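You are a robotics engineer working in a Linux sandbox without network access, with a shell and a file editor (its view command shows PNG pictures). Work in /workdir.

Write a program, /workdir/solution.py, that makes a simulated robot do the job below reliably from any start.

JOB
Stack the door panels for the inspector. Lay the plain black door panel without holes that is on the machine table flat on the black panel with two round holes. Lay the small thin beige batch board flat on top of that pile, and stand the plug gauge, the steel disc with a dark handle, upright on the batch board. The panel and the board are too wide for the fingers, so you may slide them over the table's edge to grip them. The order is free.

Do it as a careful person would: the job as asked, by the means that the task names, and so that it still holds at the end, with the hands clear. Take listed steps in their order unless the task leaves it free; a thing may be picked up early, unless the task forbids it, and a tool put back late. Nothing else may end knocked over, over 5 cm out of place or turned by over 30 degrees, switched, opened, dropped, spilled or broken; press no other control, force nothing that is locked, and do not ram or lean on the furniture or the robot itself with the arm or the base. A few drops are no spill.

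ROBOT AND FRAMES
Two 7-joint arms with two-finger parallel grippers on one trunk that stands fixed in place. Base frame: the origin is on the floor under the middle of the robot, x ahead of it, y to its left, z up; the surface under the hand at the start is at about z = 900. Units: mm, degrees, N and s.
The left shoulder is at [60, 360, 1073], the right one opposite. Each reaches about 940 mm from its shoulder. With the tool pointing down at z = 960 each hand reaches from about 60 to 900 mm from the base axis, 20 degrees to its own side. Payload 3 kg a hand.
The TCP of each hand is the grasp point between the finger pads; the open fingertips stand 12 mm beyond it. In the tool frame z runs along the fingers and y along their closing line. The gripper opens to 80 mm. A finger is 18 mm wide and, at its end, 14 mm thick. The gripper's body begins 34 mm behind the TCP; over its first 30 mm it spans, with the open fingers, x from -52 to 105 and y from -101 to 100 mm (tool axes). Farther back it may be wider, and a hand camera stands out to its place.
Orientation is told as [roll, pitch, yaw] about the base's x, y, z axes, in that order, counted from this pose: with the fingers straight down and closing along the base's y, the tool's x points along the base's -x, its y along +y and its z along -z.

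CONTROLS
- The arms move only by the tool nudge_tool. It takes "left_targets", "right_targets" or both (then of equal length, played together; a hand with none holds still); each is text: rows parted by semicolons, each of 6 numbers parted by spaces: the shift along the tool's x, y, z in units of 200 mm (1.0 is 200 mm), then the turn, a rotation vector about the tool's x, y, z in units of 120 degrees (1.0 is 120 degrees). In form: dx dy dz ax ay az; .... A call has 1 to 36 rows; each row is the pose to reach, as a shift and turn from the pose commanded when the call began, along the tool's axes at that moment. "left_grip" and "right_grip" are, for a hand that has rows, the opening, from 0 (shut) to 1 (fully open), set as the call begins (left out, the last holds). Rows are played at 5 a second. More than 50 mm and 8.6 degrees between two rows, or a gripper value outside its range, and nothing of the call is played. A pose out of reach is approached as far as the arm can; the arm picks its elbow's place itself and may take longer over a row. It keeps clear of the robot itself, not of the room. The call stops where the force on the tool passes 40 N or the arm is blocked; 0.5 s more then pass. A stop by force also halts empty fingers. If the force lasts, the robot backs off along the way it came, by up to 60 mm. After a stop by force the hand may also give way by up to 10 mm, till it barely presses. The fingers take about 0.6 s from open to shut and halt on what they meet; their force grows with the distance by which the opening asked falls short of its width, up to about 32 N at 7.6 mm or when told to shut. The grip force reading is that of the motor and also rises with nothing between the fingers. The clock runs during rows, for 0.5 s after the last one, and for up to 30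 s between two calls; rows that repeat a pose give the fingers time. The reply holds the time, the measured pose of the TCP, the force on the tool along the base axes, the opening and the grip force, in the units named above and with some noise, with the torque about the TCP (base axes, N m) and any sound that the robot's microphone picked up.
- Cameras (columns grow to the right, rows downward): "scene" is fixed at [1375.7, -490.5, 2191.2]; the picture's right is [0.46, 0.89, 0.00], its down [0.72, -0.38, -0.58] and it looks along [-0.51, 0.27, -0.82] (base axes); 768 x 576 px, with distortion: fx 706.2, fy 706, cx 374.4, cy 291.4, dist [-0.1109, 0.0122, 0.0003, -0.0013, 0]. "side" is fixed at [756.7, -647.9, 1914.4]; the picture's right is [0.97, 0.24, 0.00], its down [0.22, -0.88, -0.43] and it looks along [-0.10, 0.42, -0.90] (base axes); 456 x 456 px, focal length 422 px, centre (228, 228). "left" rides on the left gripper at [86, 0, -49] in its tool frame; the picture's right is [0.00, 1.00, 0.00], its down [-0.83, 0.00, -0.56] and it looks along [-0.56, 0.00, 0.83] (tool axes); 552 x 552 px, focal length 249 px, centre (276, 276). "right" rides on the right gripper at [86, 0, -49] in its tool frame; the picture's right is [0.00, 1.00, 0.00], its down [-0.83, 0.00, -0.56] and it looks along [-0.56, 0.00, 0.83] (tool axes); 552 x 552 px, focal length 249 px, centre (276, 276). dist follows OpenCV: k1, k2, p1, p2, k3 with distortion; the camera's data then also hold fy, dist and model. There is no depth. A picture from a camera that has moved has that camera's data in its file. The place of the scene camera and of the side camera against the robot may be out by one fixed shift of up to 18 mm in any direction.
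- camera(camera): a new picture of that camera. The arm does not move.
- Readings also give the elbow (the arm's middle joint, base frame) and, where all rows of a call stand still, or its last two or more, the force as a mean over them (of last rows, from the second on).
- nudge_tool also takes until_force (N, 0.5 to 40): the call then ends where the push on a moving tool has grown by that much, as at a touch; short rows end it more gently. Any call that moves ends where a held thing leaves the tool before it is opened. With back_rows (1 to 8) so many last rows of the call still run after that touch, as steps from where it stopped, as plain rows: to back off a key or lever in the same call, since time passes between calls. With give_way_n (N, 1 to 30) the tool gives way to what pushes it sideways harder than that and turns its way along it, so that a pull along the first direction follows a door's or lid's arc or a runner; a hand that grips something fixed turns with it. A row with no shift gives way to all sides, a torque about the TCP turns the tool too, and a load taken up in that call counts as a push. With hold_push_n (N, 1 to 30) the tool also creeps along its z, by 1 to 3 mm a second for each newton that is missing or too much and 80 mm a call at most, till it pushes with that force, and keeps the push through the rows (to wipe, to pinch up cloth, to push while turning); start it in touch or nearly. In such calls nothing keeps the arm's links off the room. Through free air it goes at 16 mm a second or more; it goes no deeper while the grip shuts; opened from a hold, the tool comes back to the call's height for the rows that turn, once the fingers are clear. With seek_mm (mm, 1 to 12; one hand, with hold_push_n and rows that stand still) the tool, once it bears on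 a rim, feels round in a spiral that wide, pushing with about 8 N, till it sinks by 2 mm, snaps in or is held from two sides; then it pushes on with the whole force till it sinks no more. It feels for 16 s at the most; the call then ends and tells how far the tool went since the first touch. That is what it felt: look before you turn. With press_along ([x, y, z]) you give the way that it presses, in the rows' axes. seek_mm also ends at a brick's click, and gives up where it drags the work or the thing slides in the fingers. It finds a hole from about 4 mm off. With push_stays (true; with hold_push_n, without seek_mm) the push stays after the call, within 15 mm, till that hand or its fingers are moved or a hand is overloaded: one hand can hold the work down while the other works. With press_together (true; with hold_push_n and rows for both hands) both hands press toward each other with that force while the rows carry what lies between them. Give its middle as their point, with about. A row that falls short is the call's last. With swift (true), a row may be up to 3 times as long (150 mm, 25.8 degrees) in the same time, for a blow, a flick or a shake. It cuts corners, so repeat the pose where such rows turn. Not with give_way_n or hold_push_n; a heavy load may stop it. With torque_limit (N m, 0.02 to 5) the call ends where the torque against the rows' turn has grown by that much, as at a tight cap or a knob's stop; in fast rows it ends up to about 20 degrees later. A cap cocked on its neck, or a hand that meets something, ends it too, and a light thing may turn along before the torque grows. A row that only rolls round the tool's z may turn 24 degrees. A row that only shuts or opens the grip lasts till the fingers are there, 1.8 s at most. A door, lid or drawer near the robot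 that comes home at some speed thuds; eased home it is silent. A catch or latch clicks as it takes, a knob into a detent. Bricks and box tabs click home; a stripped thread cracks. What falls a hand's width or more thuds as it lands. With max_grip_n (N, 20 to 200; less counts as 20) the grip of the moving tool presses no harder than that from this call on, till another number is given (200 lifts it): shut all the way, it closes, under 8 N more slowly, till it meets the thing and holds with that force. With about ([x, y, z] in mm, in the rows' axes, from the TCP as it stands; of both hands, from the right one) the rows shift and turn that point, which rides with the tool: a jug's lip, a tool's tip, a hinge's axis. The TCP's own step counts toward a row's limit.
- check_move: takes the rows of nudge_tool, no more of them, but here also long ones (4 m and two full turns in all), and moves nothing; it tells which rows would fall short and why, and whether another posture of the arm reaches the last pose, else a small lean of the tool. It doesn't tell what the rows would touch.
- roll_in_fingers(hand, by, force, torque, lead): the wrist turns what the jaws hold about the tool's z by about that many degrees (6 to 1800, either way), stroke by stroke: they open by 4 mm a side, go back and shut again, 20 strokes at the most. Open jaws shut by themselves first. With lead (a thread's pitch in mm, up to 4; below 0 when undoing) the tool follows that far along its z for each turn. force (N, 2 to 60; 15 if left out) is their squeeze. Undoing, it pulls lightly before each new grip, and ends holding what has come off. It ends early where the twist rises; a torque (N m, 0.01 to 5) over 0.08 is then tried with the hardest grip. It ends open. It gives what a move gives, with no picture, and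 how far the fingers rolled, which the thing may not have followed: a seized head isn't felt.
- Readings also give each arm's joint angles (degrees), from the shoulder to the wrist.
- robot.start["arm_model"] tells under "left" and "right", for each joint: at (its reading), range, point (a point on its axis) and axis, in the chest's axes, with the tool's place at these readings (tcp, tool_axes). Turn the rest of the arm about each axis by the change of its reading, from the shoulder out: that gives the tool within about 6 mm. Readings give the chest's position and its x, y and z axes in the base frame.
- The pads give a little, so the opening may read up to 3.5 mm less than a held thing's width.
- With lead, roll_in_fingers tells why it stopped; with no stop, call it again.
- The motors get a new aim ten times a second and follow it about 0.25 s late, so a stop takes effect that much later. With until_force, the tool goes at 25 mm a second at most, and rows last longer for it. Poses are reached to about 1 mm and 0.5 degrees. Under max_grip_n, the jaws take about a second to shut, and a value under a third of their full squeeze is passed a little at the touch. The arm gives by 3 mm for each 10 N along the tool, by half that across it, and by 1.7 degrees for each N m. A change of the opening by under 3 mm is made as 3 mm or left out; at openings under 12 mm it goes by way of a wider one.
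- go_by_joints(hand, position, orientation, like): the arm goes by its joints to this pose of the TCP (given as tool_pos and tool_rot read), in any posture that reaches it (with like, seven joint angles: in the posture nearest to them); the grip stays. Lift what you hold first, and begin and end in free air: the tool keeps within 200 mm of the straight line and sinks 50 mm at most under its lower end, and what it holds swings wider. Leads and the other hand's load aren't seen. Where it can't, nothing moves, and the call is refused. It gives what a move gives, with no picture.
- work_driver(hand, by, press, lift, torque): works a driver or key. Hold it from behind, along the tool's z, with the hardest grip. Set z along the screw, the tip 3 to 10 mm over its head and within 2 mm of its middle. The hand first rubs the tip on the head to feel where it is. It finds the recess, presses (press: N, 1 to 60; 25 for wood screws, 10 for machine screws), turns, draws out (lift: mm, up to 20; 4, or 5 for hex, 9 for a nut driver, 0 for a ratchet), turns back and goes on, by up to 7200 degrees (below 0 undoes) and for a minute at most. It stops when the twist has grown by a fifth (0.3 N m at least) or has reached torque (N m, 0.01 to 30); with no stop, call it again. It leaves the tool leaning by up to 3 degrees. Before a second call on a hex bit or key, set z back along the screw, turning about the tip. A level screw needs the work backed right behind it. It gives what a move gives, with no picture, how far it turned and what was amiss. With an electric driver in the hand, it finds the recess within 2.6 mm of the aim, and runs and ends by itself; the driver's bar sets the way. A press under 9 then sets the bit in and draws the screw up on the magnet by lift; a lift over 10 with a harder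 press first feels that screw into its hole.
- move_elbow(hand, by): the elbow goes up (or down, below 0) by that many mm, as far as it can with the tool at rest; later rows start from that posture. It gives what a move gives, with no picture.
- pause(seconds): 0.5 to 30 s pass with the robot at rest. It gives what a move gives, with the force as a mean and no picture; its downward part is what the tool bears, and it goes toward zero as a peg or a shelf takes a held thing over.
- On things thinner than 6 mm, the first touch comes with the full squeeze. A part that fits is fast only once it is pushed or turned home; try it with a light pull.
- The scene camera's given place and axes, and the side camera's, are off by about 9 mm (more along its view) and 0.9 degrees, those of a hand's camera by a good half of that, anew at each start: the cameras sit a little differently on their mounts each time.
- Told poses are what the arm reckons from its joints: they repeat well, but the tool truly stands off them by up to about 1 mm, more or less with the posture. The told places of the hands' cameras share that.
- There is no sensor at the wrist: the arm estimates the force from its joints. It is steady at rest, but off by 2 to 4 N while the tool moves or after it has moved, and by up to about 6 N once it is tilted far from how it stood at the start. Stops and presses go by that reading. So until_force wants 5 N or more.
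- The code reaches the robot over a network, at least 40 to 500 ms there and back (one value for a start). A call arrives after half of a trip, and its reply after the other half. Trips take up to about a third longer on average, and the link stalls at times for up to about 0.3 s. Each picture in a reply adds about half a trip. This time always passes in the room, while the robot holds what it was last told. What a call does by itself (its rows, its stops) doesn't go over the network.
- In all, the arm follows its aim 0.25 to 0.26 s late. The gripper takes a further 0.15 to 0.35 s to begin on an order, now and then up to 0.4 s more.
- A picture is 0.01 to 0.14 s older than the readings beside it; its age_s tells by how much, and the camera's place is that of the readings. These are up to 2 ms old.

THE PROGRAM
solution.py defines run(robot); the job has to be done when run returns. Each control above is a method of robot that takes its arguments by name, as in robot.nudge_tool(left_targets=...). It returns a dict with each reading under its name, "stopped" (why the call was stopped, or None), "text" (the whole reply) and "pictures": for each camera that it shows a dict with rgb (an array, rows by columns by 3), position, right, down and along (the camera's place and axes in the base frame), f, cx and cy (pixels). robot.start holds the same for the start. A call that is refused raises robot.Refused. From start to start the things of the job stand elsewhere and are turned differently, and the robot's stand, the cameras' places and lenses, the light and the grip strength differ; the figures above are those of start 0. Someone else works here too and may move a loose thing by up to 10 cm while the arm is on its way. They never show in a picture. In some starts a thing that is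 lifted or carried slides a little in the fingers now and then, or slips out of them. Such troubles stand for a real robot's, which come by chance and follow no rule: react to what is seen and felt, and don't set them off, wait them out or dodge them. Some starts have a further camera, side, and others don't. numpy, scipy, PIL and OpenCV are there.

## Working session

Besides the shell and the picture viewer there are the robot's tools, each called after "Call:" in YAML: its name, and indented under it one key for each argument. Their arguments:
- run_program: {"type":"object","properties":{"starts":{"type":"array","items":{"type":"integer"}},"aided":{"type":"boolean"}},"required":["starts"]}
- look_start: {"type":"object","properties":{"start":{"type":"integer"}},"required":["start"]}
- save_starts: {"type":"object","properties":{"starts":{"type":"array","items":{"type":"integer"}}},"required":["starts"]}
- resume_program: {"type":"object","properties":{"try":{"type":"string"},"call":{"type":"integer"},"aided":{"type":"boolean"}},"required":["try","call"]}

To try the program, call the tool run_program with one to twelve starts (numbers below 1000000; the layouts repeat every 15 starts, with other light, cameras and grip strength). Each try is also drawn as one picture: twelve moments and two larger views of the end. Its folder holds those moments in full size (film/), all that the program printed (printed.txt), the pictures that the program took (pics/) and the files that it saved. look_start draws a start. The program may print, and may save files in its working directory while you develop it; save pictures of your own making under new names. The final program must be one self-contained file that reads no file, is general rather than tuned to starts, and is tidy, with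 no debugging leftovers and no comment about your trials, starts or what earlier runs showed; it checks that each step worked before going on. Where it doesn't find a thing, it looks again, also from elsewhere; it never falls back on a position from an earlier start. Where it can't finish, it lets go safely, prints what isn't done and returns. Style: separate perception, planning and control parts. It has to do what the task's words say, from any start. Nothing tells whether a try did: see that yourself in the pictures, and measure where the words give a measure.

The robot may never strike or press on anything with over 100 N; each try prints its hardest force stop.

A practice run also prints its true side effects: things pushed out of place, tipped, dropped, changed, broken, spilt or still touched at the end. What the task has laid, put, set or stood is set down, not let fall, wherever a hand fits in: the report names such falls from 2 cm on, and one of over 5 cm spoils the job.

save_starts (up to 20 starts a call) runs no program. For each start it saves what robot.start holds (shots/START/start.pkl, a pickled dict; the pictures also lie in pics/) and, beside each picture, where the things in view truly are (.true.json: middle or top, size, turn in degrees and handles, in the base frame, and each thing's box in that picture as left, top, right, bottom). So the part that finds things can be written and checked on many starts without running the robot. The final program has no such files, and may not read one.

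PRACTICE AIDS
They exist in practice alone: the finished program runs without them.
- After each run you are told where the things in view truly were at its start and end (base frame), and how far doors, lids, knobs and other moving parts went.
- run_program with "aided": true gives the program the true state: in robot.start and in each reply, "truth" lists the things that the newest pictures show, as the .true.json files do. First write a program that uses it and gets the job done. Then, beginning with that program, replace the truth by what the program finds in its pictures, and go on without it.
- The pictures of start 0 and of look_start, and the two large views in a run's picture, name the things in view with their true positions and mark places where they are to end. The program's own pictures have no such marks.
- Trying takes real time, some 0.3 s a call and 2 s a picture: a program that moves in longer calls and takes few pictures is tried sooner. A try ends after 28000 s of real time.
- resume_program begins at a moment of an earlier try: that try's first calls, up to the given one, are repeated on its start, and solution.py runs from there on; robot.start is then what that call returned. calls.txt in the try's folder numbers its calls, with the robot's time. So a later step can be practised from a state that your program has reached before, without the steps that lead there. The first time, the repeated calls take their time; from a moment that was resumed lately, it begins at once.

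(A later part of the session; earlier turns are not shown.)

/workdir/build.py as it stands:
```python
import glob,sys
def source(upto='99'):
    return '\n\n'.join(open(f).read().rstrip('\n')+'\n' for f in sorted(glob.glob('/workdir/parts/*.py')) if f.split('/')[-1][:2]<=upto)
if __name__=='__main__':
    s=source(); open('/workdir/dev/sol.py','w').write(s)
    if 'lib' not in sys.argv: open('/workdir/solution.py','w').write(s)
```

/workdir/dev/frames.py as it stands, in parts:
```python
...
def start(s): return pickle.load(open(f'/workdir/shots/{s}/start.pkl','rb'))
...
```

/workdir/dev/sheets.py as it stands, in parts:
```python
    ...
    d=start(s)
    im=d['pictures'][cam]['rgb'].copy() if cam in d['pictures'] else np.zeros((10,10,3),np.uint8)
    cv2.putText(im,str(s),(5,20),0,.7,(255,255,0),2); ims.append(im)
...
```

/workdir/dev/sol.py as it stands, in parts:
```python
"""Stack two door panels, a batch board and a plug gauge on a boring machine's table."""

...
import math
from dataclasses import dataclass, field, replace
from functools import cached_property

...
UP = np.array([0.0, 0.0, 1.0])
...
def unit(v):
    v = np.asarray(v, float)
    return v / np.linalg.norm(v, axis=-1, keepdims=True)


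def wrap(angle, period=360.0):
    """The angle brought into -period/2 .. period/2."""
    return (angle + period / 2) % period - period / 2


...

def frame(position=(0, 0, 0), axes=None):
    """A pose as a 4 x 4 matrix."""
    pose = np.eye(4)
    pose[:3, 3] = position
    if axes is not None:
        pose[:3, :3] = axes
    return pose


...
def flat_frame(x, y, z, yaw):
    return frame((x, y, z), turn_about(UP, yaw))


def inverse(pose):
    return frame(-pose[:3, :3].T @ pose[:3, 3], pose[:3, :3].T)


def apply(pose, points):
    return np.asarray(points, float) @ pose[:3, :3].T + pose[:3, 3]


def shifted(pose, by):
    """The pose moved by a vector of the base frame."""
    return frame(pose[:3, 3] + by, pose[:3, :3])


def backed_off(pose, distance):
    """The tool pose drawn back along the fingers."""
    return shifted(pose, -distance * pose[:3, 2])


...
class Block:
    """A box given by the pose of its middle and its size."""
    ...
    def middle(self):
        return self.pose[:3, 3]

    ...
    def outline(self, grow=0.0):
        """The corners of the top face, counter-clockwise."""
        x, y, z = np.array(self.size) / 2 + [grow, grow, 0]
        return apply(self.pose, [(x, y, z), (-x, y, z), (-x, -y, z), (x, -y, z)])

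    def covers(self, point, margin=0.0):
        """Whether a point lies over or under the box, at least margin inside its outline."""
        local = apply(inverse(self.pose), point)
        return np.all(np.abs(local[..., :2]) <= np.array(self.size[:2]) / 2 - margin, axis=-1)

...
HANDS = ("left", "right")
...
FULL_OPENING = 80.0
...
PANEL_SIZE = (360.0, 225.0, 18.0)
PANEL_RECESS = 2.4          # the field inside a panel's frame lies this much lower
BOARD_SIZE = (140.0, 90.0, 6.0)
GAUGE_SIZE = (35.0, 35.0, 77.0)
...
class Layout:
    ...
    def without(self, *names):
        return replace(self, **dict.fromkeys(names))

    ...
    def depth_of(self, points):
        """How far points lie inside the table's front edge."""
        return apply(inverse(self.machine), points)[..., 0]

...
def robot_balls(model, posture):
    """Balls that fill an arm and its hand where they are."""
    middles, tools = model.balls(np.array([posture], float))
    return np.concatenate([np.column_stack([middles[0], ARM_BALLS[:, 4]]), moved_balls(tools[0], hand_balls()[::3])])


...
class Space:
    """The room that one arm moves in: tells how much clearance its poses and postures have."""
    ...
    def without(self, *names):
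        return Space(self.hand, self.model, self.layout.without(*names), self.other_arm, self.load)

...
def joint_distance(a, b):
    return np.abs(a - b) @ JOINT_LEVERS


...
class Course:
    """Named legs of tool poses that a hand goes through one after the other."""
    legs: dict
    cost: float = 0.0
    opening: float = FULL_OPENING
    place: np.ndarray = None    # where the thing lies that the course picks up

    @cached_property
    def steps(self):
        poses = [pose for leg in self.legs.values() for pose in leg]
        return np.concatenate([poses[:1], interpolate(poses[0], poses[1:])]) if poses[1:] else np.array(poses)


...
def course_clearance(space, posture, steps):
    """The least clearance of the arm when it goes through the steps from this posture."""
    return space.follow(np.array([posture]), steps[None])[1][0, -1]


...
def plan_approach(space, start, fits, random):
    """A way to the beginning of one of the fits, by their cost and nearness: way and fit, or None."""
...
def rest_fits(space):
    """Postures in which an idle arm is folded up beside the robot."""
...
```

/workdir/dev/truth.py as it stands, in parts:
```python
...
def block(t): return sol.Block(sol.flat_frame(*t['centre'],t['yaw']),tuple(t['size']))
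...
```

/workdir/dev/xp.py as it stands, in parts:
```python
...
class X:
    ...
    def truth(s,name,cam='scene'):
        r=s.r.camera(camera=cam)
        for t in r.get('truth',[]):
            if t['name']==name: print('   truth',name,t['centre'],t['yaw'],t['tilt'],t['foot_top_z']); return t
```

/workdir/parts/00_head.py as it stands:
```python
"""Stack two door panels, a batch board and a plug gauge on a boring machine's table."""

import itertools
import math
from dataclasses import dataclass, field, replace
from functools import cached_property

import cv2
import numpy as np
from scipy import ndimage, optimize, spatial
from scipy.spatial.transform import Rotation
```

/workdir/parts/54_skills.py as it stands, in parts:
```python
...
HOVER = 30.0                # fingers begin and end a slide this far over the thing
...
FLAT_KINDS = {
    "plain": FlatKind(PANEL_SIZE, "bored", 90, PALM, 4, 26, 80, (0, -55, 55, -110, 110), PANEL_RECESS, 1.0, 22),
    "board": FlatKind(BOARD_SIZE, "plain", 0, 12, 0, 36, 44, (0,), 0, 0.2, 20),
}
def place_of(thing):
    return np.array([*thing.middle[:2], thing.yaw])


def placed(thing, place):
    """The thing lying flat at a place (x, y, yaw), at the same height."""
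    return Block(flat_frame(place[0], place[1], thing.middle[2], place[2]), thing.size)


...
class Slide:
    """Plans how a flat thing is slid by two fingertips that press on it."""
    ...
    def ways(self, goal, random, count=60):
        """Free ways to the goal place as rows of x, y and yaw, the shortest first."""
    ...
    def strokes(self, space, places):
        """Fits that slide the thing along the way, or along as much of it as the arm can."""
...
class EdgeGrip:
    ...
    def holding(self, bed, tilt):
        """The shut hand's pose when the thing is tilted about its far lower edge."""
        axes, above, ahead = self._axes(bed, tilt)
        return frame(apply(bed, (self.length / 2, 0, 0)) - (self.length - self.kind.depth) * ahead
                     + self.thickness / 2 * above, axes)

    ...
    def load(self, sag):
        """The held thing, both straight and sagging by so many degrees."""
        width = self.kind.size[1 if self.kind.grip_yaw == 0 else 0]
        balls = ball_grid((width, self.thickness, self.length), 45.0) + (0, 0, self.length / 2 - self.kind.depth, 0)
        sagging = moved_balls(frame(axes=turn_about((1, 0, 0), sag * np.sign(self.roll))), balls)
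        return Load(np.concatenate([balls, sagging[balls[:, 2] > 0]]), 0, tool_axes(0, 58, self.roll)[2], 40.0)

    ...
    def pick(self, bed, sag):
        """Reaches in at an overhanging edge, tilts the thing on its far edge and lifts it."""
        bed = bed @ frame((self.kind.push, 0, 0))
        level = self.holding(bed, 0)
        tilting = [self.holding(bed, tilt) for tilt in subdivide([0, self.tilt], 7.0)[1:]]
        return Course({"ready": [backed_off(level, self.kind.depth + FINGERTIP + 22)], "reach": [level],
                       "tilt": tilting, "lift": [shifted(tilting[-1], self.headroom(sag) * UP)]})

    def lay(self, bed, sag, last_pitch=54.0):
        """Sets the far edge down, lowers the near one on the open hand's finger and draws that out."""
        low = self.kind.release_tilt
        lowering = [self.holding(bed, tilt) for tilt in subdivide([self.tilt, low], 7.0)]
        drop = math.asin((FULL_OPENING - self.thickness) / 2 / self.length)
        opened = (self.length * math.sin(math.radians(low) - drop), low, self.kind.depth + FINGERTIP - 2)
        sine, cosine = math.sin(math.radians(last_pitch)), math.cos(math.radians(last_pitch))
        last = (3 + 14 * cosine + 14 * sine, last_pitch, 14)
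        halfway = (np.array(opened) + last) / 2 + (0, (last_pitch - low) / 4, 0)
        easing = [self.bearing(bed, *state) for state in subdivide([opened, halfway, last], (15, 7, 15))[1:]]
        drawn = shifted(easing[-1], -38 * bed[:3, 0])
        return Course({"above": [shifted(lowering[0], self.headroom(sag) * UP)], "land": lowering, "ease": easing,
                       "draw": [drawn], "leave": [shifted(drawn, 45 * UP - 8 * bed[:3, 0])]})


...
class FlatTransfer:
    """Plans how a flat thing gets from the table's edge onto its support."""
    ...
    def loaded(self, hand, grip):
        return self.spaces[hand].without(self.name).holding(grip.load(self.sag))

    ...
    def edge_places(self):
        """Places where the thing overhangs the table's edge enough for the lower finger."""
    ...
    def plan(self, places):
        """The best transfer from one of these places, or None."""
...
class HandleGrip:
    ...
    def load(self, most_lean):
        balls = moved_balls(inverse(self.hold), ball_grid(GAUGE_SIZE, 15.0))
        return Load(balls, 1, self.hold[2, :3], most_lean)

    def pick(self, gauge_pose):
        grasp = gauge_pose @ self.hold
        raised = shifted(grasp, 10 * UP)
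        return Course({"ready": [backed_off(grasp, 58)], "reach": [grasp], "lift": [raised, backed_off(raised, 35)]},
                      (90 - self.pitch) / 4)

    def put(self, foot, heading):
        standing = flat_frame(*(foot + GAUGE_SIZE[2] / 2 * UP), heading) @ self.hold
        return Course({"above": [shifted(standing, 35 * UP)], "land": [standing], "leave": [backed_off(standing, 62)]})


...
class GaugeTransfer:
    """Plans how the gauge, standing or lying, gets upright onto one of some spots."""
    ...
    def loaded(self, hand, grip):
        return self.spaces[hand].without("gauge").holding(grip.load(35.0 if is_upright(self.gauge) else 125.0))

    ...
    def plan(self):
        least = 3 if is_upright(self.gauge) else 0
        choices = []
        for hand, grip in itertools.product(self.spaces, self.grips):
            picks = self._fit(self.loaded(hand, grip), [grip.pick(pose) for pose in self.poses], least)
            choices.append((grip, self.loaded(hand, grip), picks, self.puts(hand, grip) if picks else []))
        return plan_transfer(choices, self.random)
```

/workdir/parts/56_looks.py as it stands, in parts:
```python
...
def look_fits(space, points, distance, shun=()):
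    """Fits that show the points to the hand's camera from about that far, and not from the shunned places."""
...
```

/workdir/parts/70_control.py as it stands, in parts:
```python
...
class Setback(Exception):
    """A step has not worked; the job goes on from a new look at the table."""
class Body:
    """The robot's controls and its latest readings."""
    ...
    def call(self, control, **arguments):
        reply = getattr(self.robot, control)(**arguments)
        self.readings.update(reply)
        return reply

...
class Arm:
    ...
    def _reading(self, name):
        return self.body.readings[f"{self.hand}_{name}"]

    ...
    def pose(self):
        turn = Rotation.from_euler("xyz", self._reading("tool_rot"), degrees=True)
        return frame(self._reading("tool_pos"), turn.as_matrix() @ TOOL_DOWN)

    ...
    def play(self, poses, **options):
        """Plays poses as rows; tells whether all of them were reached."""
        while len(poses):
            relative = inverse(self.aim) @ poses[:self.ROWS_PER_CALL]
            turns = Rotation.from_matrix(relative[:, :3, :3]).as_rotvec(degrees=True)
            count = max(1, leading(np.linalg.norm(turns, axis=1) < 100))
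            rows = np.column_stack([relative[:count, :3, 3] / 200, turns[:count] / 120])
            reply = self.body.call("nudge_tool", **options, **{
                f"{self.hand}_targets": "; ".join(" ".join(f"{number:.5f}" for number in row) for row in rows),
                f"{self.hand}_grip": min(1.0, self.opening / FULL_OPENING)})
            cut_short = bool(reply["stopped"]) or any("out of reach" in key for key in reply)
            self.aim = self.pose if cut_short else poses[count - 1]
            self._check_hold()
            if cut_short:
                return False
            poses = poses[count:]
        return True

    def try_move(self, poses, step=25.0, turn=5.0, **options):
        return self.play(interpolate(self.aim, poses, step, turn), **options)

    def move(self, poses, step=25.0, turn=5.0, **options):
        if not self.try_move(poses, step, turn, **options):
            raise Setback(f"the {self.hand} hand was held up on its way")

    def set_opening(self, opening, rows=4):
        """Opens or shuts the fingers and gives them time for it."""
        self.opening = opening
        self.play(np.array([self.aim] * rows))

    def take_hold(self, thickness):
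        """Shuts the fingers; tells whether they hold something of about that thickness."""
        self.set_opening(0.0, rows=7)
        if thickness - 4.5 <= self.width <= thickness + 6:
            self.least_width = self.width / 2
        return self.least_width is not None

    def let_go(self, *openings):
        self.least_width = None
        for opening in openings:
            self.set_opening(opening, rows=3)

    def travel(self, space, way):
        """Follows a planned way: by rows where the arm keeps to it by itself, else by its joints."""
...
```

```bash
cd /workdir; df -h /workdir | tail -1
cat > parts/72_handling.py <<'EOF'
# ======================================================================================
# Control: handling the things
# ======================================================================================

PRESS_DEPTH = 7.5           # the hand is sent this far below a top that it presses on, for about 13 N


@contextmanager
def retreating(arm, poses):
    """Takes the open hand out of harm's way through these poses if what is done inside fails."""
    try:
        yield
    except Setback:
        if arm.least_width is None:
            arm.set_opening(max(arm.opening, FULL_OPENING * (arm.opening == 0)))
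            arm.try_move(poses() if callable(poses) else poses, step=10, turn=3)
        raise


def slide_with(arm, course):
    """Presses two fingertips on a thing, slides it and lifts them off again."""
    touch = course.legs["touch"][0]
    steepness = -touch[2, 2]
    depth = PRESS_DEPTH / (1.3 - 0.3 * steepness ** 2) if steepness < 0.99 else PRESS_DEPTH
    with retreating(arm, lambda: [shifted(arm.pose, HOVER * UP)]):
        arm.move([shifted(touch, 6 * UP)], step=5, until_force=10)
        sunk = 0.0
        while (missing := depth - (arm.pose[2, 3] - arm.aim[2, 3])) > 1.2:
            sunk = touch[2, 3] - arm.aim[2, 3] + missing + (6 if sunk == 0 else 0)
            if sunk > depth + 5:
                raise Setback("the fingers find nothing to press on")
            arm.move([shifted(touch, -sunk * UP)], step=0.8, until_force=24)
        print("pressed", round(sunk, 1), np.round(arm.pose[2, 3] - touch[2, 3], 1), arm._reading("force"))  # DEV
        arm.move([shifted(pose, -sunk * UP) for pose in course.legs["slide"]], step=10, turn=2.5)
        arm.play(np.array([arm.aim] * 2))
        print("slid", np.round(arm.pose[:3, 3] - arm.aim[:3, 3], 1), arm._reading("force"))  # DEV
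    arm.move([shifted(arm.aim, (sunk + 3) * UP)], step=4)
    arm.move(course.legs["leave"], step=12)


def pick_up(arm, course, thickness):
    """Reaches in, shuts the fingers on the thing and lifts it."""
    legs = course.legs
    with retreating(arm, legs["ready"]):
        arm.move(legs["reach"], step=5, until_force=12)
        if not arm.take_hold(thickness):
            raise Setback("the fingers have not got hold of the thing")
    print("held", arm.width, arm.grip_force, arm._reading("force"))  # DEV
    with retreating(arm, lambda: [shifted(backed_off(arm.pose, 50), 20 * UP)]):
        arm.move(legs.get("tilt", []) + legs["lift"], step=12, turn=3)
    print("lifted", arm.width, arm.grip_force, arm._reading("force"))  # DEV


def lay_down(arm, course):
    """Lands a flat thing on its far edge, eases the near edge down and draws the finger out."""
    legs = course.legs
    arm.move(legs["land"][:1], step=6)
    print("landed", arm.width, arm._reading("force"))  # DEV
    arm.move(legs["land"][1:], step=10, turn=2.5)
    print("lowered", arm.width, arm._reading("force"))  # DEV
    arm.let_go(*np.linspace(arm.width, FULL_OPENING, 5)[1:])
    arm.move(legs["ease"], step=6, turn=2.5)
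    print("eased", arm._reading("force"))  # DEV
    arm.move(legs["draw"], step=3)
    arm.move(legs["leave"], step=12)


def stand_down(arm, course):
    """Lowers the gauge till it stands, opens the fingers and draws back."""
    land = course.legs["land"][0]
    arm.try_move([shifted(land, 14 * UP)], step=5, until_force=8) and \
        arm.try_move([shifted(land, -5 * UP)], step=1.5, until_force=6)
    print("stood", np.round(arm.pose[:3, 3] - land[:3, 3], 1), arm.width, arm._reading("force"))  # DEV
    arm.let_go(arm.width + 8, FULL_OPENING)
    arm.move([shifted(pose, (arm.aim[2, 3] - land[2, 3]) * UP) for pose in course.legs["leave"]], step=10)
EOF
cat > parts/80_job.py <<'EOF'
# ======================================================================================
# The job
# ======================================================================================

SUPPORTS = {"plain": "bored", "board": "plain", "gauge": "board"}
TITLES = {"bored": "the bored panel", "plain": "the plain panel", "board": "the batch board", "gauge": "the plug gauge"}


def is_stacked(layout, name):
    """Whether a thing lies flat or stands upright on what it belongs on."""
    thing, support = getattr(layout, name), getattr(layout, SUPPORTS[name])
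    return (thing is not None and support is not None and thing.pose[2, 2] > 0.999
            and abs(thing.middle[2] - thing.size[2] / 2 - support.top) < PANEL_RECESS + 1
            and support.covers(thing.middle, 18))


def misfit(layout, name):
    """By how many mm and degrees a stacked flat thing is off the middle of its support."""
    thing, support = getattr(layout, name), getattr(layout, SUPPORTS[name])
    return np.linalg.norm(thing.middle[:2] - support.middle[:2]), abs(wrap(thing.yaw - support.yaw, 180))


class Job:
    """Looks at the table and does what is left to do, step by step."""

    MOST_STEPS = 40

    def __init__(self, body, sight):
        self.body, self.sight = body, sight
        self.random = np.random.default_rng(0)
        self.resting = {}               # hand: the posture in which it has been put out of the way
        self.squarings = 0

    @property
    def layout(self):
        return self.sight.layout

    def run(self):
        self.sight.study(self.views(self.body.robot.start["pictures"]))
        for hand in HANDS:
            self.rest(hand)
        self.strength = {}
        for hand, arm in self.body.arms.items():
            arm.set_opening(0.0, rows=6)
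            self.strength[hand] = arm.grip_force
            arm.set_opening(FULL_OPENING)
        print("strength", self.strength)  # DEV
        self.glance()
        for _ in range(self.MOST_STEPS):
            step = self.next_step()
            if step is None:
                break
            print("STEP", step.func.__name__, step.args, self.body.readings["time_s"])  # DEV
            try:
                step()
            except Setback as setback:
                print(f"Setback: {setback}.")
                self.glance()
        for hand in HANDS:
            self.rest(hand)

    def next_step(self):
        for name in TITLES:
            if not self.sight.is_sure(name):
                return partial(self.look_at, name)
        for name in FLAT_KINDS:
            if not is_stacked(self.layout, name):
                return partial(self.fetch, name)
            shift, turn = misfit(self.layout, name)
            print("misfit", name, round(shift, 1), round(turn, 1))  # DEV
            if name == "plain" and not is_stacked(self.layout, "board") and (shift > 14 or turn > 5) and self.squarings < 3:
                return partial(self.square, name)
        return None if is_stacked(self.layout, "gauge") else partial(self.stand_gauge)

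    # Getting about ---------------------------------------------------------------------

    def space(self, hand, other_posture=None):
        other = self.body.other(hand)
        return Space(hand, self.body.arms[hand].model, self.layout,
                     robot_balls(other.model, other.posture if other_posture is None else other_posture))

    def spaces(self):
        """The room of each arm while the other one rests."""
        return {hand: self.space(hand, self.resting[self.body.other(hand).hand]) for hand in HANDS}

    def rest(self, hand):
        arm, space = self.body.arms[hand], self.space(hand)
        if hand not in self.resting or np.abs(arm.posture - self.resting[hand]).max() > 3:
            self.go_to(space, rest_fits(space))
            self.resting[hand] = arm.posture

    def go_to(self, space, fits):
        """Takes the arm to the beginning of one of the fits, and gives that."""
        arm = self.body.arms[space.hand]
        found = plan_approach(space, arm.posture, fits, self.random)
        if not found:
            raise Setback(f"no free way is found for the {arm.hand} arm")
        arm.travel(space, found[0])
        return found[1]

    def approach(self, fits):
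        """Clears the other arm away and takes the hand to where one of its fits begins; gives that."""
        arm = self.body.arms[fits[0].hand]
        self.rest(self.body.other(arm.hand).hand)
        fit = self.go_to(self.space(arm.hand), [fit for fit in fits if fit.hand == arm.hand])
        if arm.opening != fit.course.opening:
            arm.set_opening(fit.course.opening)
        return fit

    def make_ready(self, space, fit):
        """Makes sure that the arm can go through the course from the posture that it has come into."""
        arm = self.body.arms[fit.hand]
        if course_clearance(space, arm.posture, fit.course.steps) < min(fit.clearance, 12) - 5:
            arm.hop(fit.postures[0])
            if course_clearance(space, arm.posture, fit.course.steps) < -8:
                raise Setback(f"the {arm.hand} arm has not come into the planned posture")

    # Looking ---------------------------------------------------------------------------

    def views(self, pictures):
        return pictures

    def glance(self, *hands):
        """Studies new pictures from the fixed cameras and those of these hands."""
        pictures = {}
        for camera in self.body.robot.start["pictures"]:
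            if camera in hands or camera not in HANDS:
                pictures |= self.body.call("camera", camera=camera)["pictures"]
        self.sight.study(self.views(pictures))

    def look_at(self, name):
        thing = getattr(self.layout, name)
        points = np.concatenate([thing.outline(), [thing.middle + thing.size[2] / 2 * UP]])
        fits = [fit for space in self.spaces().values() for fit in look_fits(space, points, 190 + thing.size[0] / 2.5)]
        fit = self.approach(sorted(fits, key=lambda fit: fit.cost + joint_distance(
            self.body.arms[fit.hand].posture, fit.postures[0]) / 60))
        self.glance(fit.hand)

    def has_moved(self, hand, name):
        """Looks whether a thing is still where it was taken to be."""
        before = getattr(self.layout, name)
        self.glance(hand)
        now = getattr(self.layout, name)
        return now is None or np.linalg.norm(now.middle - before.middle) > 8 or (
            name != "gauge" and abs(wrap(now.yaw - before.yaw, 180)) > 4)

    def confirm(self, hand, name):
        if self.has_moved(hand, name):
            raise Setback(f"{TITLES[name]} is no longer where it was")

    # Handling --------------------------------------------------------------------------

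    def slide(self, name, goal, support=None):
        """Slides a flat thing to a place, or as far toward it as one stroke goes."""
        planner, spaces = Slide(self.layout, name, support), self.spaces()
        for way in itertools.islice(planner.ways(goal, self.random), 4):
            fits = sorted((fit for space in spaces.values() for fit in planner.strokes(space, way)),
                          key=lambda fit: fit.cost)
            if fits:
                break
        else:
            raise Setback(f"no way is found to slide {TITLES[name]}")
        fit = self.approach(fits)
        self.make_ready(self.space(fit.hand).without(name), fit)
        self.confirm(fit.hand, name)
        print("stroke", fit.hand, len(fit.postures) - 1, "of", len(way), "goal", np.round(goal, 1), "pitch", round(math.degrees(math.asin(-fit.course.steps[0][2, 2]))))  # DEV
        self.sight.expect(name, placed(planner.thing, way[len(fit.postures) - 2]))
        slide_with(self.body.arms[fit.hand], fit.course)

    def square(self, name):
        self.squarings += 1
        self.slide(name, place_of(getattr(self.layout, SUPPORTS[name])), SUPPORTS[name])

    def fetch(self, name):
        """Takes a flat thing to its support if it overhangs the edge enough, else slides it there."""
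        sag = float(np.clip(3.2 * (22.5 - min(self.strength.values())), 3, 26)) if name == "plain" else 4.0
        planner = FlatTransfer(self.spaces(), name, sag, self.random)
        transfer = planner.plan([place_of(planner.thing)])
        if transfer:
            return self.carry(name, planner, transfer, planner.thing.size[2], lay_down)
        transfer = planner.plan(planner.edge_places())
        if not transfer:
            raise Setback(f"no way is found to move {TITLES[name]}")
        return self.slide(name, transfer.pick.course.place)

    def stand_gauge(self):
        board = self.layout.board
        planner = GaugeTransfer(self.spaces(), [board.middle + board.size[2] / 2 * UP], self.random)
        transfer = planner.plan()
        if not transfer:
            raise Setback("no way is found to move the plug gauge")
        self.carry("gauge", planner, transfer, 20.0, stand_down)

    def carry(self, name, planner, transfer, thickness, put_down):
        arm = self.body.arms[transfer.pick.hand]
        space = planner.loaded(arm.hand, transfer.grip)
        print("transfer", arm.hand, {k: v for k, v in vars(transfer.grip).items() if k != "kind"}, round(transfer.pick.clearance), round(transfer.put.clearance), transfer.put.course.cost)  # DEV
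        self.approach([transfer.pick])
        self.make_ready(space.holding(None), transfer.pick)
        self.confirm(arm.hand, name)
        thing = getattr(self.layout, name)
        self.sight.expect(name, thing)
        pick_up(arm, transfer.pick.course, thickness)
        self.sight.expect(name, None)
        arm.travel(space, transfer.way)
        self.make_ready(space.holding(None), transfer.put)
        self.has_moved(arm.hand, SUPPORTS[name])
        self.sight.expect(name, Block(transfer.put.course.outcome, thing.size))
        put_down(arm, transfer.put.course)


def run(robot):
    Job(Body(robot), Sight()).run()
EOF
python3 - <<'EOF'
p='/workdir/parts/00_head.py'; s=open(p).read()
s=s.replace("from dataclasses import dataclass, field, replace\nfrom functools import cached_property","from contextlib import contextmanager\nfrom dataclasses import dataclass, field, replace\nfrom functools import cached_property, partial")
open(p,'w').write(s)
p='/workdir/parts/52_motion.py'; s=open(p).read()
s=s.replace("""    place: np.ndarray = None    # where the thing lies that the course picks up
""","""    place: np.ndarray = None    # where the thing lies that the course picks up
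    outcome: np.ndarray = None  # the pose in which the course leaves the thing that it puts down
""")
open(p,'w').write(s)
p='/workdir/parts/54_skills.py'; s=open(p).read()
s=s.replace('''"draw": [drawn], "leave": [shifted(drawn, 45 * UP - 8 * bed[:3, 0])]})''','''"draw": [drawn], "leave": [shifted(drawn, 45 * UP - 8 * bed[:3, 0])]},
                      outcome=bed @ flat_frame(0, 0, self.thickness / 2, self.kind.grip_yaw))''')
s=s.replace('''        standing = flat_frame(*(foot + GAUGE_SIZE[2] / 2 * UP), heading) @ self.hold
        return Course({"above": [shifted(standing, 35 * UP)], "land": [standing], "leave": [backed_off(standing, 62)]})''','''        outcome = flat_frame(*(foot + GAUGE_SIZE[2] / 2 * UP), heading)
        standing = outcome @ self.hold
        return Course({"above": [shifted(standing, 35 * UP)], "land": [standing], "leave": [backed_off(standing, 62)]},
                      outcome=outcome)''')
open(p,'w').write(s)
EOF
cat > dev/harness.py <<'EOF'
"""Development harness: logs calls, and can stand in the truth for perception."""
import sys,os,pickle,time,traceback
os.environ.setdefault('OMP_NUM_THREADS','1')
sys.path.insert(0,'/workdir/dev')
import numpy as np, sol, truth as T
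from sol import *
NAMES={v:k for k,v in T.NAMES.items()}
class Tap:
    """Wraps the robot; keeps every reply (without pixels) and the latest truth."""
    def __init__(s,robot):
        s.r=robot; s.start=robot.start; s.Refused=robot.Refused; s.log=[]; s.true={}; s.fresh=set(); s.note('start',{},robot.start)
    def note(s,name,args,rep):
        e={k:v for k,v in rep.items() if k not in('pictures','text')}
        e['pictures']={c:{k:v for k,v in p.items() if k!='rgb'} for c,p in rep.get('pictures',{}).items()}
        s.log.append((name,args,e))
        for t in rep.get('truth',[]):
            if t['name'] in NAMES: s.true[NAMES[t['name']]]=t; s.fresh.add(NAMES[t['name']])
        if rep.get('stopped') and 'as much as was asked' not in str(rep['stopped']): print('   [%d] %s stopped: %s'%(len(s.log)-1,name,rep['stopped'][:150]))
        for k in rep:
            if 'out of reach' in k or 'sound' in k or 'heard' in k: print('   [%d] %s: %s'%(len(s.log)-1,k,rep[k]))
    def __getattr__(s,name):
        def f(**a):
            try: rep=getattr(s.r,name)(**a)
            except s.Refused as e:
                print('   refused',name,str(e)[:150]); s.log.append((name,a,None)); raise
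            s.note(name,a,rep); return rep
        return f
def tblock(t):
    b=T.block(t)
    if t['name']=='plug gauge': return Block(b.pose,GAUGE_SIZE)
    return Block(b.pose,BOARD_SIZE if 'board' in t['name'] else PANEL_SIZE)
def layout_number(tap):
    c=np.array(tap.true['bored']['centre']); return int(np.argmin([np.linalg.norm(T.layout(s).bored.middle-c) for s in range(15)]))
class TruthSight:
    def __init__(s,tap):
        s.tap=tap; s.n=layout_number(tap); s.layout=T.layout(s.n); s.sure=set(); s.held=set(); print('layout',s.n)
    def is_sure(s,name): return name in s.sure
    def expect(s,name,thing):
        s.tap.log.append(('expect',name,None if thing is None else thing.pose))
        s.sure.discard(name); s.layout=replace(s.layout,**{name:thing}); (s.held.add if thing is None else s.held.discard)(name)
    def study(s,views):
        for n in s.tap.fresh:
            t=s.tap.true[n]; old=getattr(s.layout,n); new=tblock(t)
            if n in s.held: print('   held',n,t['centre'],t['yaw'],t['tilt'],t['foot_top_z']); continue
            if old is None or np.linalg.norm(old.middle-new.middle)>.7 or abs(wrap(old.yaw-new.yaw,180))>.5 and n!='gauge':
                print('   true',n,t['centre'],t['yaw'],'tilt',t['tilt'],'off',old is not None and (np.round(apply(inverse(old.pose),new.middle),1).tolist(),round(wrap(new.yaw-old.yaw,180),1)),'u %.0f'%s.layout.depth_of(new.middle))
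            s.layout=replace(s.layout,**{n:new})
            for c,p in views.items():
                if c in HANDS and len(views)<4:
                    d=new.middle-p['position']
                    if 150<np.linalg.norm(d)<480 and unit(d)@p['along']>.85: s.sure.add(n)
        s.tap.fresh=set()
def run_with(robot,make_sight):
    tap=Tap(robot); t=time.time()
    try: Job(Body(tap),make_sight(tap)).run()
    except Exception: print(traceback.format_exc()[-1200:])
    pickle.dump(tap.log,open('log.pkl','wb'))
    print('END t %.0f calls %d real %.0f'%(tap.log[-1][2]['time_s'],len(tap.log),time.time()-t))
def run_truth(robot): run_with(robot,TruthSight)
EOF
python3 build.py lib
cat > solution.py <<'EOF'
import sys
sys.path.insert(0, '/workdir/dev')
from harness import run_truth as run
EOF
python3 -c "import solution"
```

```text
/dev/vda        252G  1.8G   80G   3% /
```

Call:
run_program:
  starts: [0]
  aided: true

```text
start 0: the program ran to its end; ended at 350 s after 230 calls; force stops 0; side effects: none; picture: runs/014_start0/film.png
truly, at the start (base frame, mm): door panel middle [654.0, 456.0, 909.0], turned -112.0 degrees; bored door panel middle [662.0, -10.0, 909.0], turned 102.0 degrees; batch board middle [756.0, -522.0, 903.0], turned -113.0 degrees; plug gauge middle [852.0, -103.0, 938.0], turned -107.0 degrees; second cup bit middle [696.0, 359.0, 1102.0], turned to 0.0 degrees (shut 0.0, open 360.0); second boring head middle [694.0, 359.0, 1290.0], slid to -0.0 (shut 0.0, open 192.0); second depth wheel middle [650.0, 359.0, 1398.0], turned to 180.0 degrees (shut 0.0, open 180.0)
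truly, at the end (base frame, mm): door panel middle [607.0, 458.0, 909.0], turned -105.0 degrees; bored door panel middle [662.0, -10.0, 909.0], turned 102.0 degrees; batch board middle [756.0, -522.0, 903.0], turned -113.0 degrees; plug gauge middle [852.0, -103.0, 938.0], turned -107.0 degrees
truly, parts that move: second cup bit turns from 0 (shut) to 360 (open) degrees: 0 at the start, 0 to 0 on the way, 0 at the end; second boring head slides from 0 (shut) to 192 (open) mm: -0 at the start, -0 to -0 on the way, -0 at the end; second depth wheel turns from 0 (shut) to 180 (open) degrees: 180 at the start, 180 to 180 on the way, 180 at the end; first cup bit turns from 0 (shut) to 360 (open) degrees: 0 at the start, 0 to 0 on the way, 0 at the end; first boring head slides from 0 (shut) to 192 (open) mm: -0 at the start, -0 to -0 on the way, -0 at the end; hinge arm turns from 0 (shut) to 100 (open) degrees: -0 at the start, -0 to -0 on the way, -0 at the end; hinge arm turns from 0 (shut) to 100 (open) degrees: -0 at the start, -0 to -0 on the way, -0 at the end; hinge arm turns from 0 (shut) to 100 (open) degrees: -0 at the start, -0 to -0 on the way, -0 at the end
 177.2
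Setback: the left arm has not come into the planned posture.
STEP fetch ('plain',) 183.0
Setback: the left arm has not come into the planned posture.
STEP fetch ('plain',) 188.8
Setback: the left arm has not come into the planned posture.
STEP fetch ('plain',) 194.5
Setback: the left arm has not come into the planned posture.
STEP fetch ('plain',) 199.7
Setback: the left arm has not come into the planned posture.
STEP fetch ('plain',) 205.5
Setback: the left arm has not come into the planned posture.
STEP fetch ('plain',) 211.1
Setback: the left arm has not come into the planned posture.
STEP fetch ('plain',) 216.8
Setback: the left arm has not come into the planned posture.
STEP fetch ('plain',) 222.3
Setback: the left arm has not come into the planned posture.
STEP fetch ('plain',) 228.0
Setback: the left arm has not come into the planned posture.
STEP fetch ('plain',) 233.9
Setback: the left arm has not come into the planned posture.
STEP fetch ('plain',) 239.7
Setback: the left arm has not come into the planned posture.
STEP fetch ('plain',) 245.1
Setback: the left arm has not come into the planned posture.
STEP fetch ('plain',) 250.7
Setback: the left arm has not come into the planned posture.
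STEP fetch ('plain',) 256.2
Setback: the left arm has not come into the planned posture.
STEP fetch ('plain',) 262.3
Setback: the left arm has not come into the planned posture.
STEP fetch ('plain',) 267.9
Setback: the left arm has not come into the planned posture.
STEP fetch ('plain',) 273.6
Setback: the left arm has not come into the planned posture.
STEP fetch ('plain',) 279.7
Setback: the left arm has not come into the planned posture.
STEP fetch ('plain',) 285.5
Setback: the left arm has not come into the planned posture.
STEP fetch ('plain',) 291.4
Setback: the left arm has not come into the planned posture.
STEP fetch ('plain',) 297.0
Setback: the left arm has not come into the planned posture.
STEP fetch ('plain',) 303.0
Setback: the left arm has not come into the planned posture.
STEP fetch ('plain',) 308.8
Setback: the left arm has not come into the planned posture.
STEP fetch ('plain',) 314.4
Setback: the left arm has not come into the planned posture.
STEP fetch ('plain',) 320.0
Setback: the left arm has not come into the planned posture.
STEP fetch ('plain',) 325.3
Setback: the left arm has not come into the planned posture.
STEP fetch ('plain',) 330.9
Setback: the left arm has not come into the planned posture.
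END t 350 calls 233 real 435
```

```bash
cd /workdir; head -40 runs/014_start0/printed.txt | cut -c1-220; ls runs/014_start0 | head; sed -n 1,12p runs/014_start0/calls.txt | cut -c1-160
```

```text
layout 0
strength {'left': 21.7, 'right': 25.2}
STEP look_at ('bored',) 32.9
STEP look_at ('plain',) 43.7
STEP look_at ('board',) 55.5
STEP look_at ('gauge',) 76.2
STEP fetch ('plain',) 82.0
stroke left 4 of 4 goal [593. 456.  75.] pitch 72
pressed 7.6 -0.4 [-4.7, -0.3, 18.6]
slid [ 2.6 -0.3  7.5] [2.4, 1.0, 21.0]
STEP look_at ('plain',) 128.8
   true plain [626.0, 459.0, 909.0] -108.0 tilt 0 off ([-11.4, 31.1, 0.0], -3.0) u 76
STEP fetch ('plain',) 131.3
stroke left 3 of 3 goal [593. 459.  75.] pitch 72
pressed 7.0 -0.3 [-2.7, 1.0, 17.1]
slid [3.  0.3 6.9] [4.2, -0.5, 16.9]
STEP look_at ('plain',) 150.4
   true plain [607.0, 458.0, 909.0] -105.0 tilt 0 off ([-2.6, 13.7, 0.0], 0.0) u 57
STEP fetch ('plain',) 152.4
Setback: the left arm has not come into the planned posture.
STEP fetch ('plain',) 160.1
Setback: the left arm has not come into the planned posture.
STEP fetch ('plain',) 165.7
Setback: the left arm has not come into the planned posture.
STEP fetch ('plain',) 171.5
Setback: the left arm has not come into the planned posture.
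STEP fetch ('plain',) 177.2
Setback: the left arm has not come into the planned posture.
STEP fetch ('plain',) 183.0
Setback: the left arm has not come into the planned posture.
STEP fetch ('plain',) 188.8
Setback: the left arm has not come into the planned posture.
STEP fetch ('plain',) 194.5
Setback: the left arm has not come into the planned posture.
STEP fetch ('plain',) 199.7
Setback: the left arm has not come into the planned posture.
STEP fetch ('plain',) 205.5
Setback: the left arm has not come into the planned posture.
STEP fetch ('plain',) 211.1
Setback: the left arm has not come into the planned posture.
calls.txt
film
film.png
log.pkl
pics
printed.txt
solution.py
1 2.9 s go_by_joints
2 4.3 s go_by_joints
3 5.8 s nudge_tool
4 7.2 s go_by_joints
5 8.8 s nudge_tool
6 10.3 s go_by_joints
7 11.4 s nudge_tool
8 12.9 s nudge_tool
9 15.1 s go_by_joints
10 16.5 s nudge_tool
11 18.0 s go_by_joints
12 19.7 s go_by_joints
```

```bash
cd /workdir; cat > dev/logview.py <<'EOF'
import sys,pickle,numpy as np
log=pickle.load(open(sys.argv[1]+'/log.pkl','rb')); a,b=int(sys.argv[2]),int(sys.argv[3]); n=-1
for name,args,rep in log:
    if name=='expect':
        if a<=n<b: print('   expect',args)
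        continue
    n+=1
    if not a<=n<=b: continue
    if rep is None: print(n,name,'REFUSED'); continue
    h=args.get('hand') or ('left' if 'left_targets' in args else 'right' if 'right_targets' in args else None)
    if h is None: print(n,name,args); continue
    rows=args.get(h+'_targets','').count(';')+1
    print(n,name[:5],h[0],rows if name[0]=='n' else np.round(args.get('like',0)).astype(int).tolist(),'t',rep['time_s'],'p',rep[h+'_tool_pos'],'r',np.round(rep[h+'_tool_rot']).astype(int).tolist(),'F',np.round(rep[h+'_force']).astype(int).tolist(),'w',rep[h+'_width'],'q',np.round(rep[h+'_joint angles']).astype(int).tolist(),rep['stopped'] or '')
EOF
python3 dev/logview.py runs/014_start0 55 105
```

```text
55 nudge r 1 t 91.9 p [692.0, -599.2, 1163.1] r [-3, 10, 108] F [0, 1, 0] w 79.6 q [-32, 16, 15, 86, -11, 70, -123] 
56 go_by r [-52, 11, 22, 91, -12, 74, -101] t 93.2 p [589.2, -718.2, 1185.6] r [-4, 8, 72] F [2, 0, 1] w 79.6 q [-49, 10, 19, 90, -11, 74, -101] 
57 nudge r 14 t 97.4 p [287.5, -858.9, 1235.4] r [-6, 4, -11] F [0, 0, 1] w 79.6 q [-62, -4, -1, 100, -7, 82, -51] 
58 go_by r [-87, -11, 6, 105, -3, 85, -28] t 98.8 p [133.5, -853.2, 1255.9] r [-5, 1, -53] F [1, 0, 2] w 79.6 q [-86, -12, 5, 105, -3, 85, -28] 
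59 nudge r 8 t 101.2 p [-16.0, -794.7, 1273.6] r [0, 0, -100] F [1, -1, 3] w 79.6 q [-98, -20, -2, 110, -1, 90, 1] 
60 nudge l 16 t 105.5 p [217.3, 851.7, 1132.0] r [2, 8, 5] F [1, 0, 1] w 79.6 q [-87, -7, 17, 117, -7, 71, -63] 
61 nudge l 1 t 106.3 p [233.1, 849.9, 1123.7] r [2, 9, -1] F [2, -2, 1] w 79.6 q [-86, -6, 18, 118, -7, 70, -67] 
62 go_by l [-94, -2, 36, 120, -8, 63, -91] t 108.5 p [326.3, 822.7, 1074.8] r [-2, 9, -37] F [1, -1, 2] w 79.6 q [-78, -2, 21, 120, -9, 63, -90] 
63 go_by l [-91, 2, 44, 123, -11, 56, -113] t 109.8 p [415.9, 769.4, 1031.3] r [-3, 7, -73] F [2, 1, 2] w 79.6 q [-72, 2, 25, 123, -10, 56, -114] 
64 go_by l [-88, 5, 49, 125, -12, 51, -128] t 111.2 p [469.3, 721.9, 1007.3] r [-3, 6, -97] F [0, 0, 2] w 79.6 q [-84, 4, 44, 125, -12, 51, -129] 
65 nudge l 16 t 115.8 p [627.8, 487.8, 959.3] r [1, 15, 170] F [-1, 0, 0] w 79.6 q [-77, 21, 64, 128, -21, 31, -191] 
66 nudge l 2 t 116.8 p [641.0, 461.4, 959.9] r [0, 18, 158] F [-1, 0, 0] w 79.6 q [-79, 27, 68, 127, -28, 30, -196] 
67 camera {'camera': 'scene'}
68 camera {'camera': 'left'}
69 camera {'camera': 'side'}
   expect plain
70 nudge l 6 t 119.0 p [650.1, 457.2, 935.5] r [0, 18, 158] F [0, 1, 3] w 79.6 q [-73, 30, 62, 126, -31, 28, -193] 
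71 nudge l 17 t 123.0 p [650.4, 457.6, 929.4] r [0, 18, 158] F [-5, 0, 19] w 79.6 q [-72, 30, 60, 126, -32, 27, -193] 
72 nudge l 9 t 125.4 p [592.8, 456.7, 929.5] r [0, 19, 165] F [5, 1, 21] w 79.6 q [-84, 21, 69, 139, -28, 19, -189] 
73 nudge l 2 t 126.4 p [592.1, 456.7, 929.7] r [0, 19, 165] F [2, 1, 21] w 79.6 q [-84, 21, 69, 139, -28, 20, -189] 
74 nudge l 3 t 127.6 p [589.1, 457.3, 932.8] r [0, 18, 165] F [-1, 0, 1] w 79.6 q [-86, 20, 71, 139, -27, 20, -189] 
75 nudge l 3 t 128.8 p [579.8, 459.8, 959.4] r [0, 18, 165] F [0, 1, 0] w 79.6 q [-100, 20, 85, 140, -27, 24, -190] 
76 nudge l 9 t 131.3 p [525.5, 456.7, 1110.3] r [0, 17, -180] F [0, 1, -1] w 79.6 q [-138, 35, 130, 140, -32, 51, -168] 
77 camera {'camera': 'scene'}
78 camera {'camera': 'left'}
79 camera {'camera': 'side'}
80 go_by l [-143, 14, 133, 138, -11, 37, -177] t 137.0 p [571.7, 444.4, 1044.6] r [2, 15, -175] F [0, 0, 0] w 79.6 q [-135, 16, 125, 138, -16, 38, -174] 
81 go_by l [-145, -2, 136, 137, 5, 25, -183] t 138.3 p [605.5, 448.8, 984.0] r [1, 17, -170] F [-1, -1, 2] w 79.6 q [-134, -2, 125, 137, 7, 25, -185] 
82 go_by l [-146, -7, 137, 136, 10, 21, -185] t 139.4 p [612.7, 456.8, 959.8] r [0, 18, -168] F [-2, 1, 2] w 79.6 q [-141, -8, 132, 136, 14, 21, -188] 
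83 camera {'camera': 'scene'}
84 camera {'camera': 'left'}
85 camera {'camera': 'side'}
   expect plain
86 nudge l 6 t 141.7 p [622.5, 458.8, 936.1] r [0, 18, -168] F [-1, 0, 2] w 79.6 q [-145, -14, 137, 134, 23, 19, -195] 
87 nudge l 17 t 145.6 p [622.9, 459.0, 929.5] r [0, 18, -168] F [-3, 1, 17] w 79.6 q [-146, -15, 138, 134, 25, 18, -196] 
88 nudge l 4 t 147.0 p [592.9, 458.2, 929.8] r [0, 18, -165] F [6, -1, 16] w 79.6 q [-139, -10, 132, 140, 19, 15, -189] 
89 nudge l 2 t 148.0 p [592.5, 458.3, 929.7] r [0, 18, -165] F [4, 0, 17] w 79.6 q [-139, -10, 132, 140, 19, 15, -189] 
90 nudge l 3 t 149.2 p [589.5, 458.3, 932.6] r [0, 18, -165] F [-1, -1, -1] w 79.6 q [-138, -9, 130, 141, 17, 16, -187] 
91 nudge l 3 t 150.4 p [580.3, 455.3, 959.9] r [0, 18, -165] F [-1, 1, -1] w 79.6 q [-131, -1, 121, 143, -1, 19, -174] 
92 nudge l 6 t 152.4 p [524.9, 459.2, 1110.7] r [0, 17, 180] F [0, 1, 1] w 79.6 q [-140, 34, 132, 140, -31, 50, -170] 
93 camera {'camera': 'scene'}
94 camera {'camera': 'left'}
95 camera {'camera': 'side'}
96 go_by l [-135, 12, 126, 140, -10, 33, -175] t 157.9 p [570.9, 431.9, 1015.2] r [4, 15, -173] F [0, -1, 2] w 79.6 q [-128, 14, 118, 140, -15, 33, -172] 
97 go_by l [-131, -5, 122, 140, 6, 20, -179] t 159.2 p [593.4, 454.8, 959.9] r [0, 18, -165] F [0, -1, 0] w 79.6 q [-126, -6, 117, 140, 8, 20, -180] 
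98 go_by l [-131, -5, 122, 140, 6, 20, -179] t 160.1 p [593.4, 454.8, 959.9] r [0, 18, -165] F [0, -1, 0] w 79.6 q [-126, -6, 117, 140, 8, 20, -180] 
99 camera {'camera': 'scene'}
100 camera {'camera': 'side'}
101 nudge l 1 t 164.9 p [593.4, 454.8, 959.9] r [0, 18, -165] F [0, -1, 0] w 79.6 q [-126, -6, 117, 140, 8, 20, -180] 
102 go_by l [-131, -5, 122, 140, 6, 20, -179] t 165.7 p [593.4, 454.8, 959.9] r [0, 18, -165] F [0, -1, 0] w 79.6 q [-126, -6, 117, 140, 8, 20, -180] 
103 camera {'camera': 'scene'}
104 camera {'camera': 'side'}
105 nudge l 1 t 170.7 p [593.4, 454.8, 959.9] r [0, 18, -165] F [0, -1, 0] w 79.6 q [-126, -6, 117, 140, 8, 20, -180] 
```

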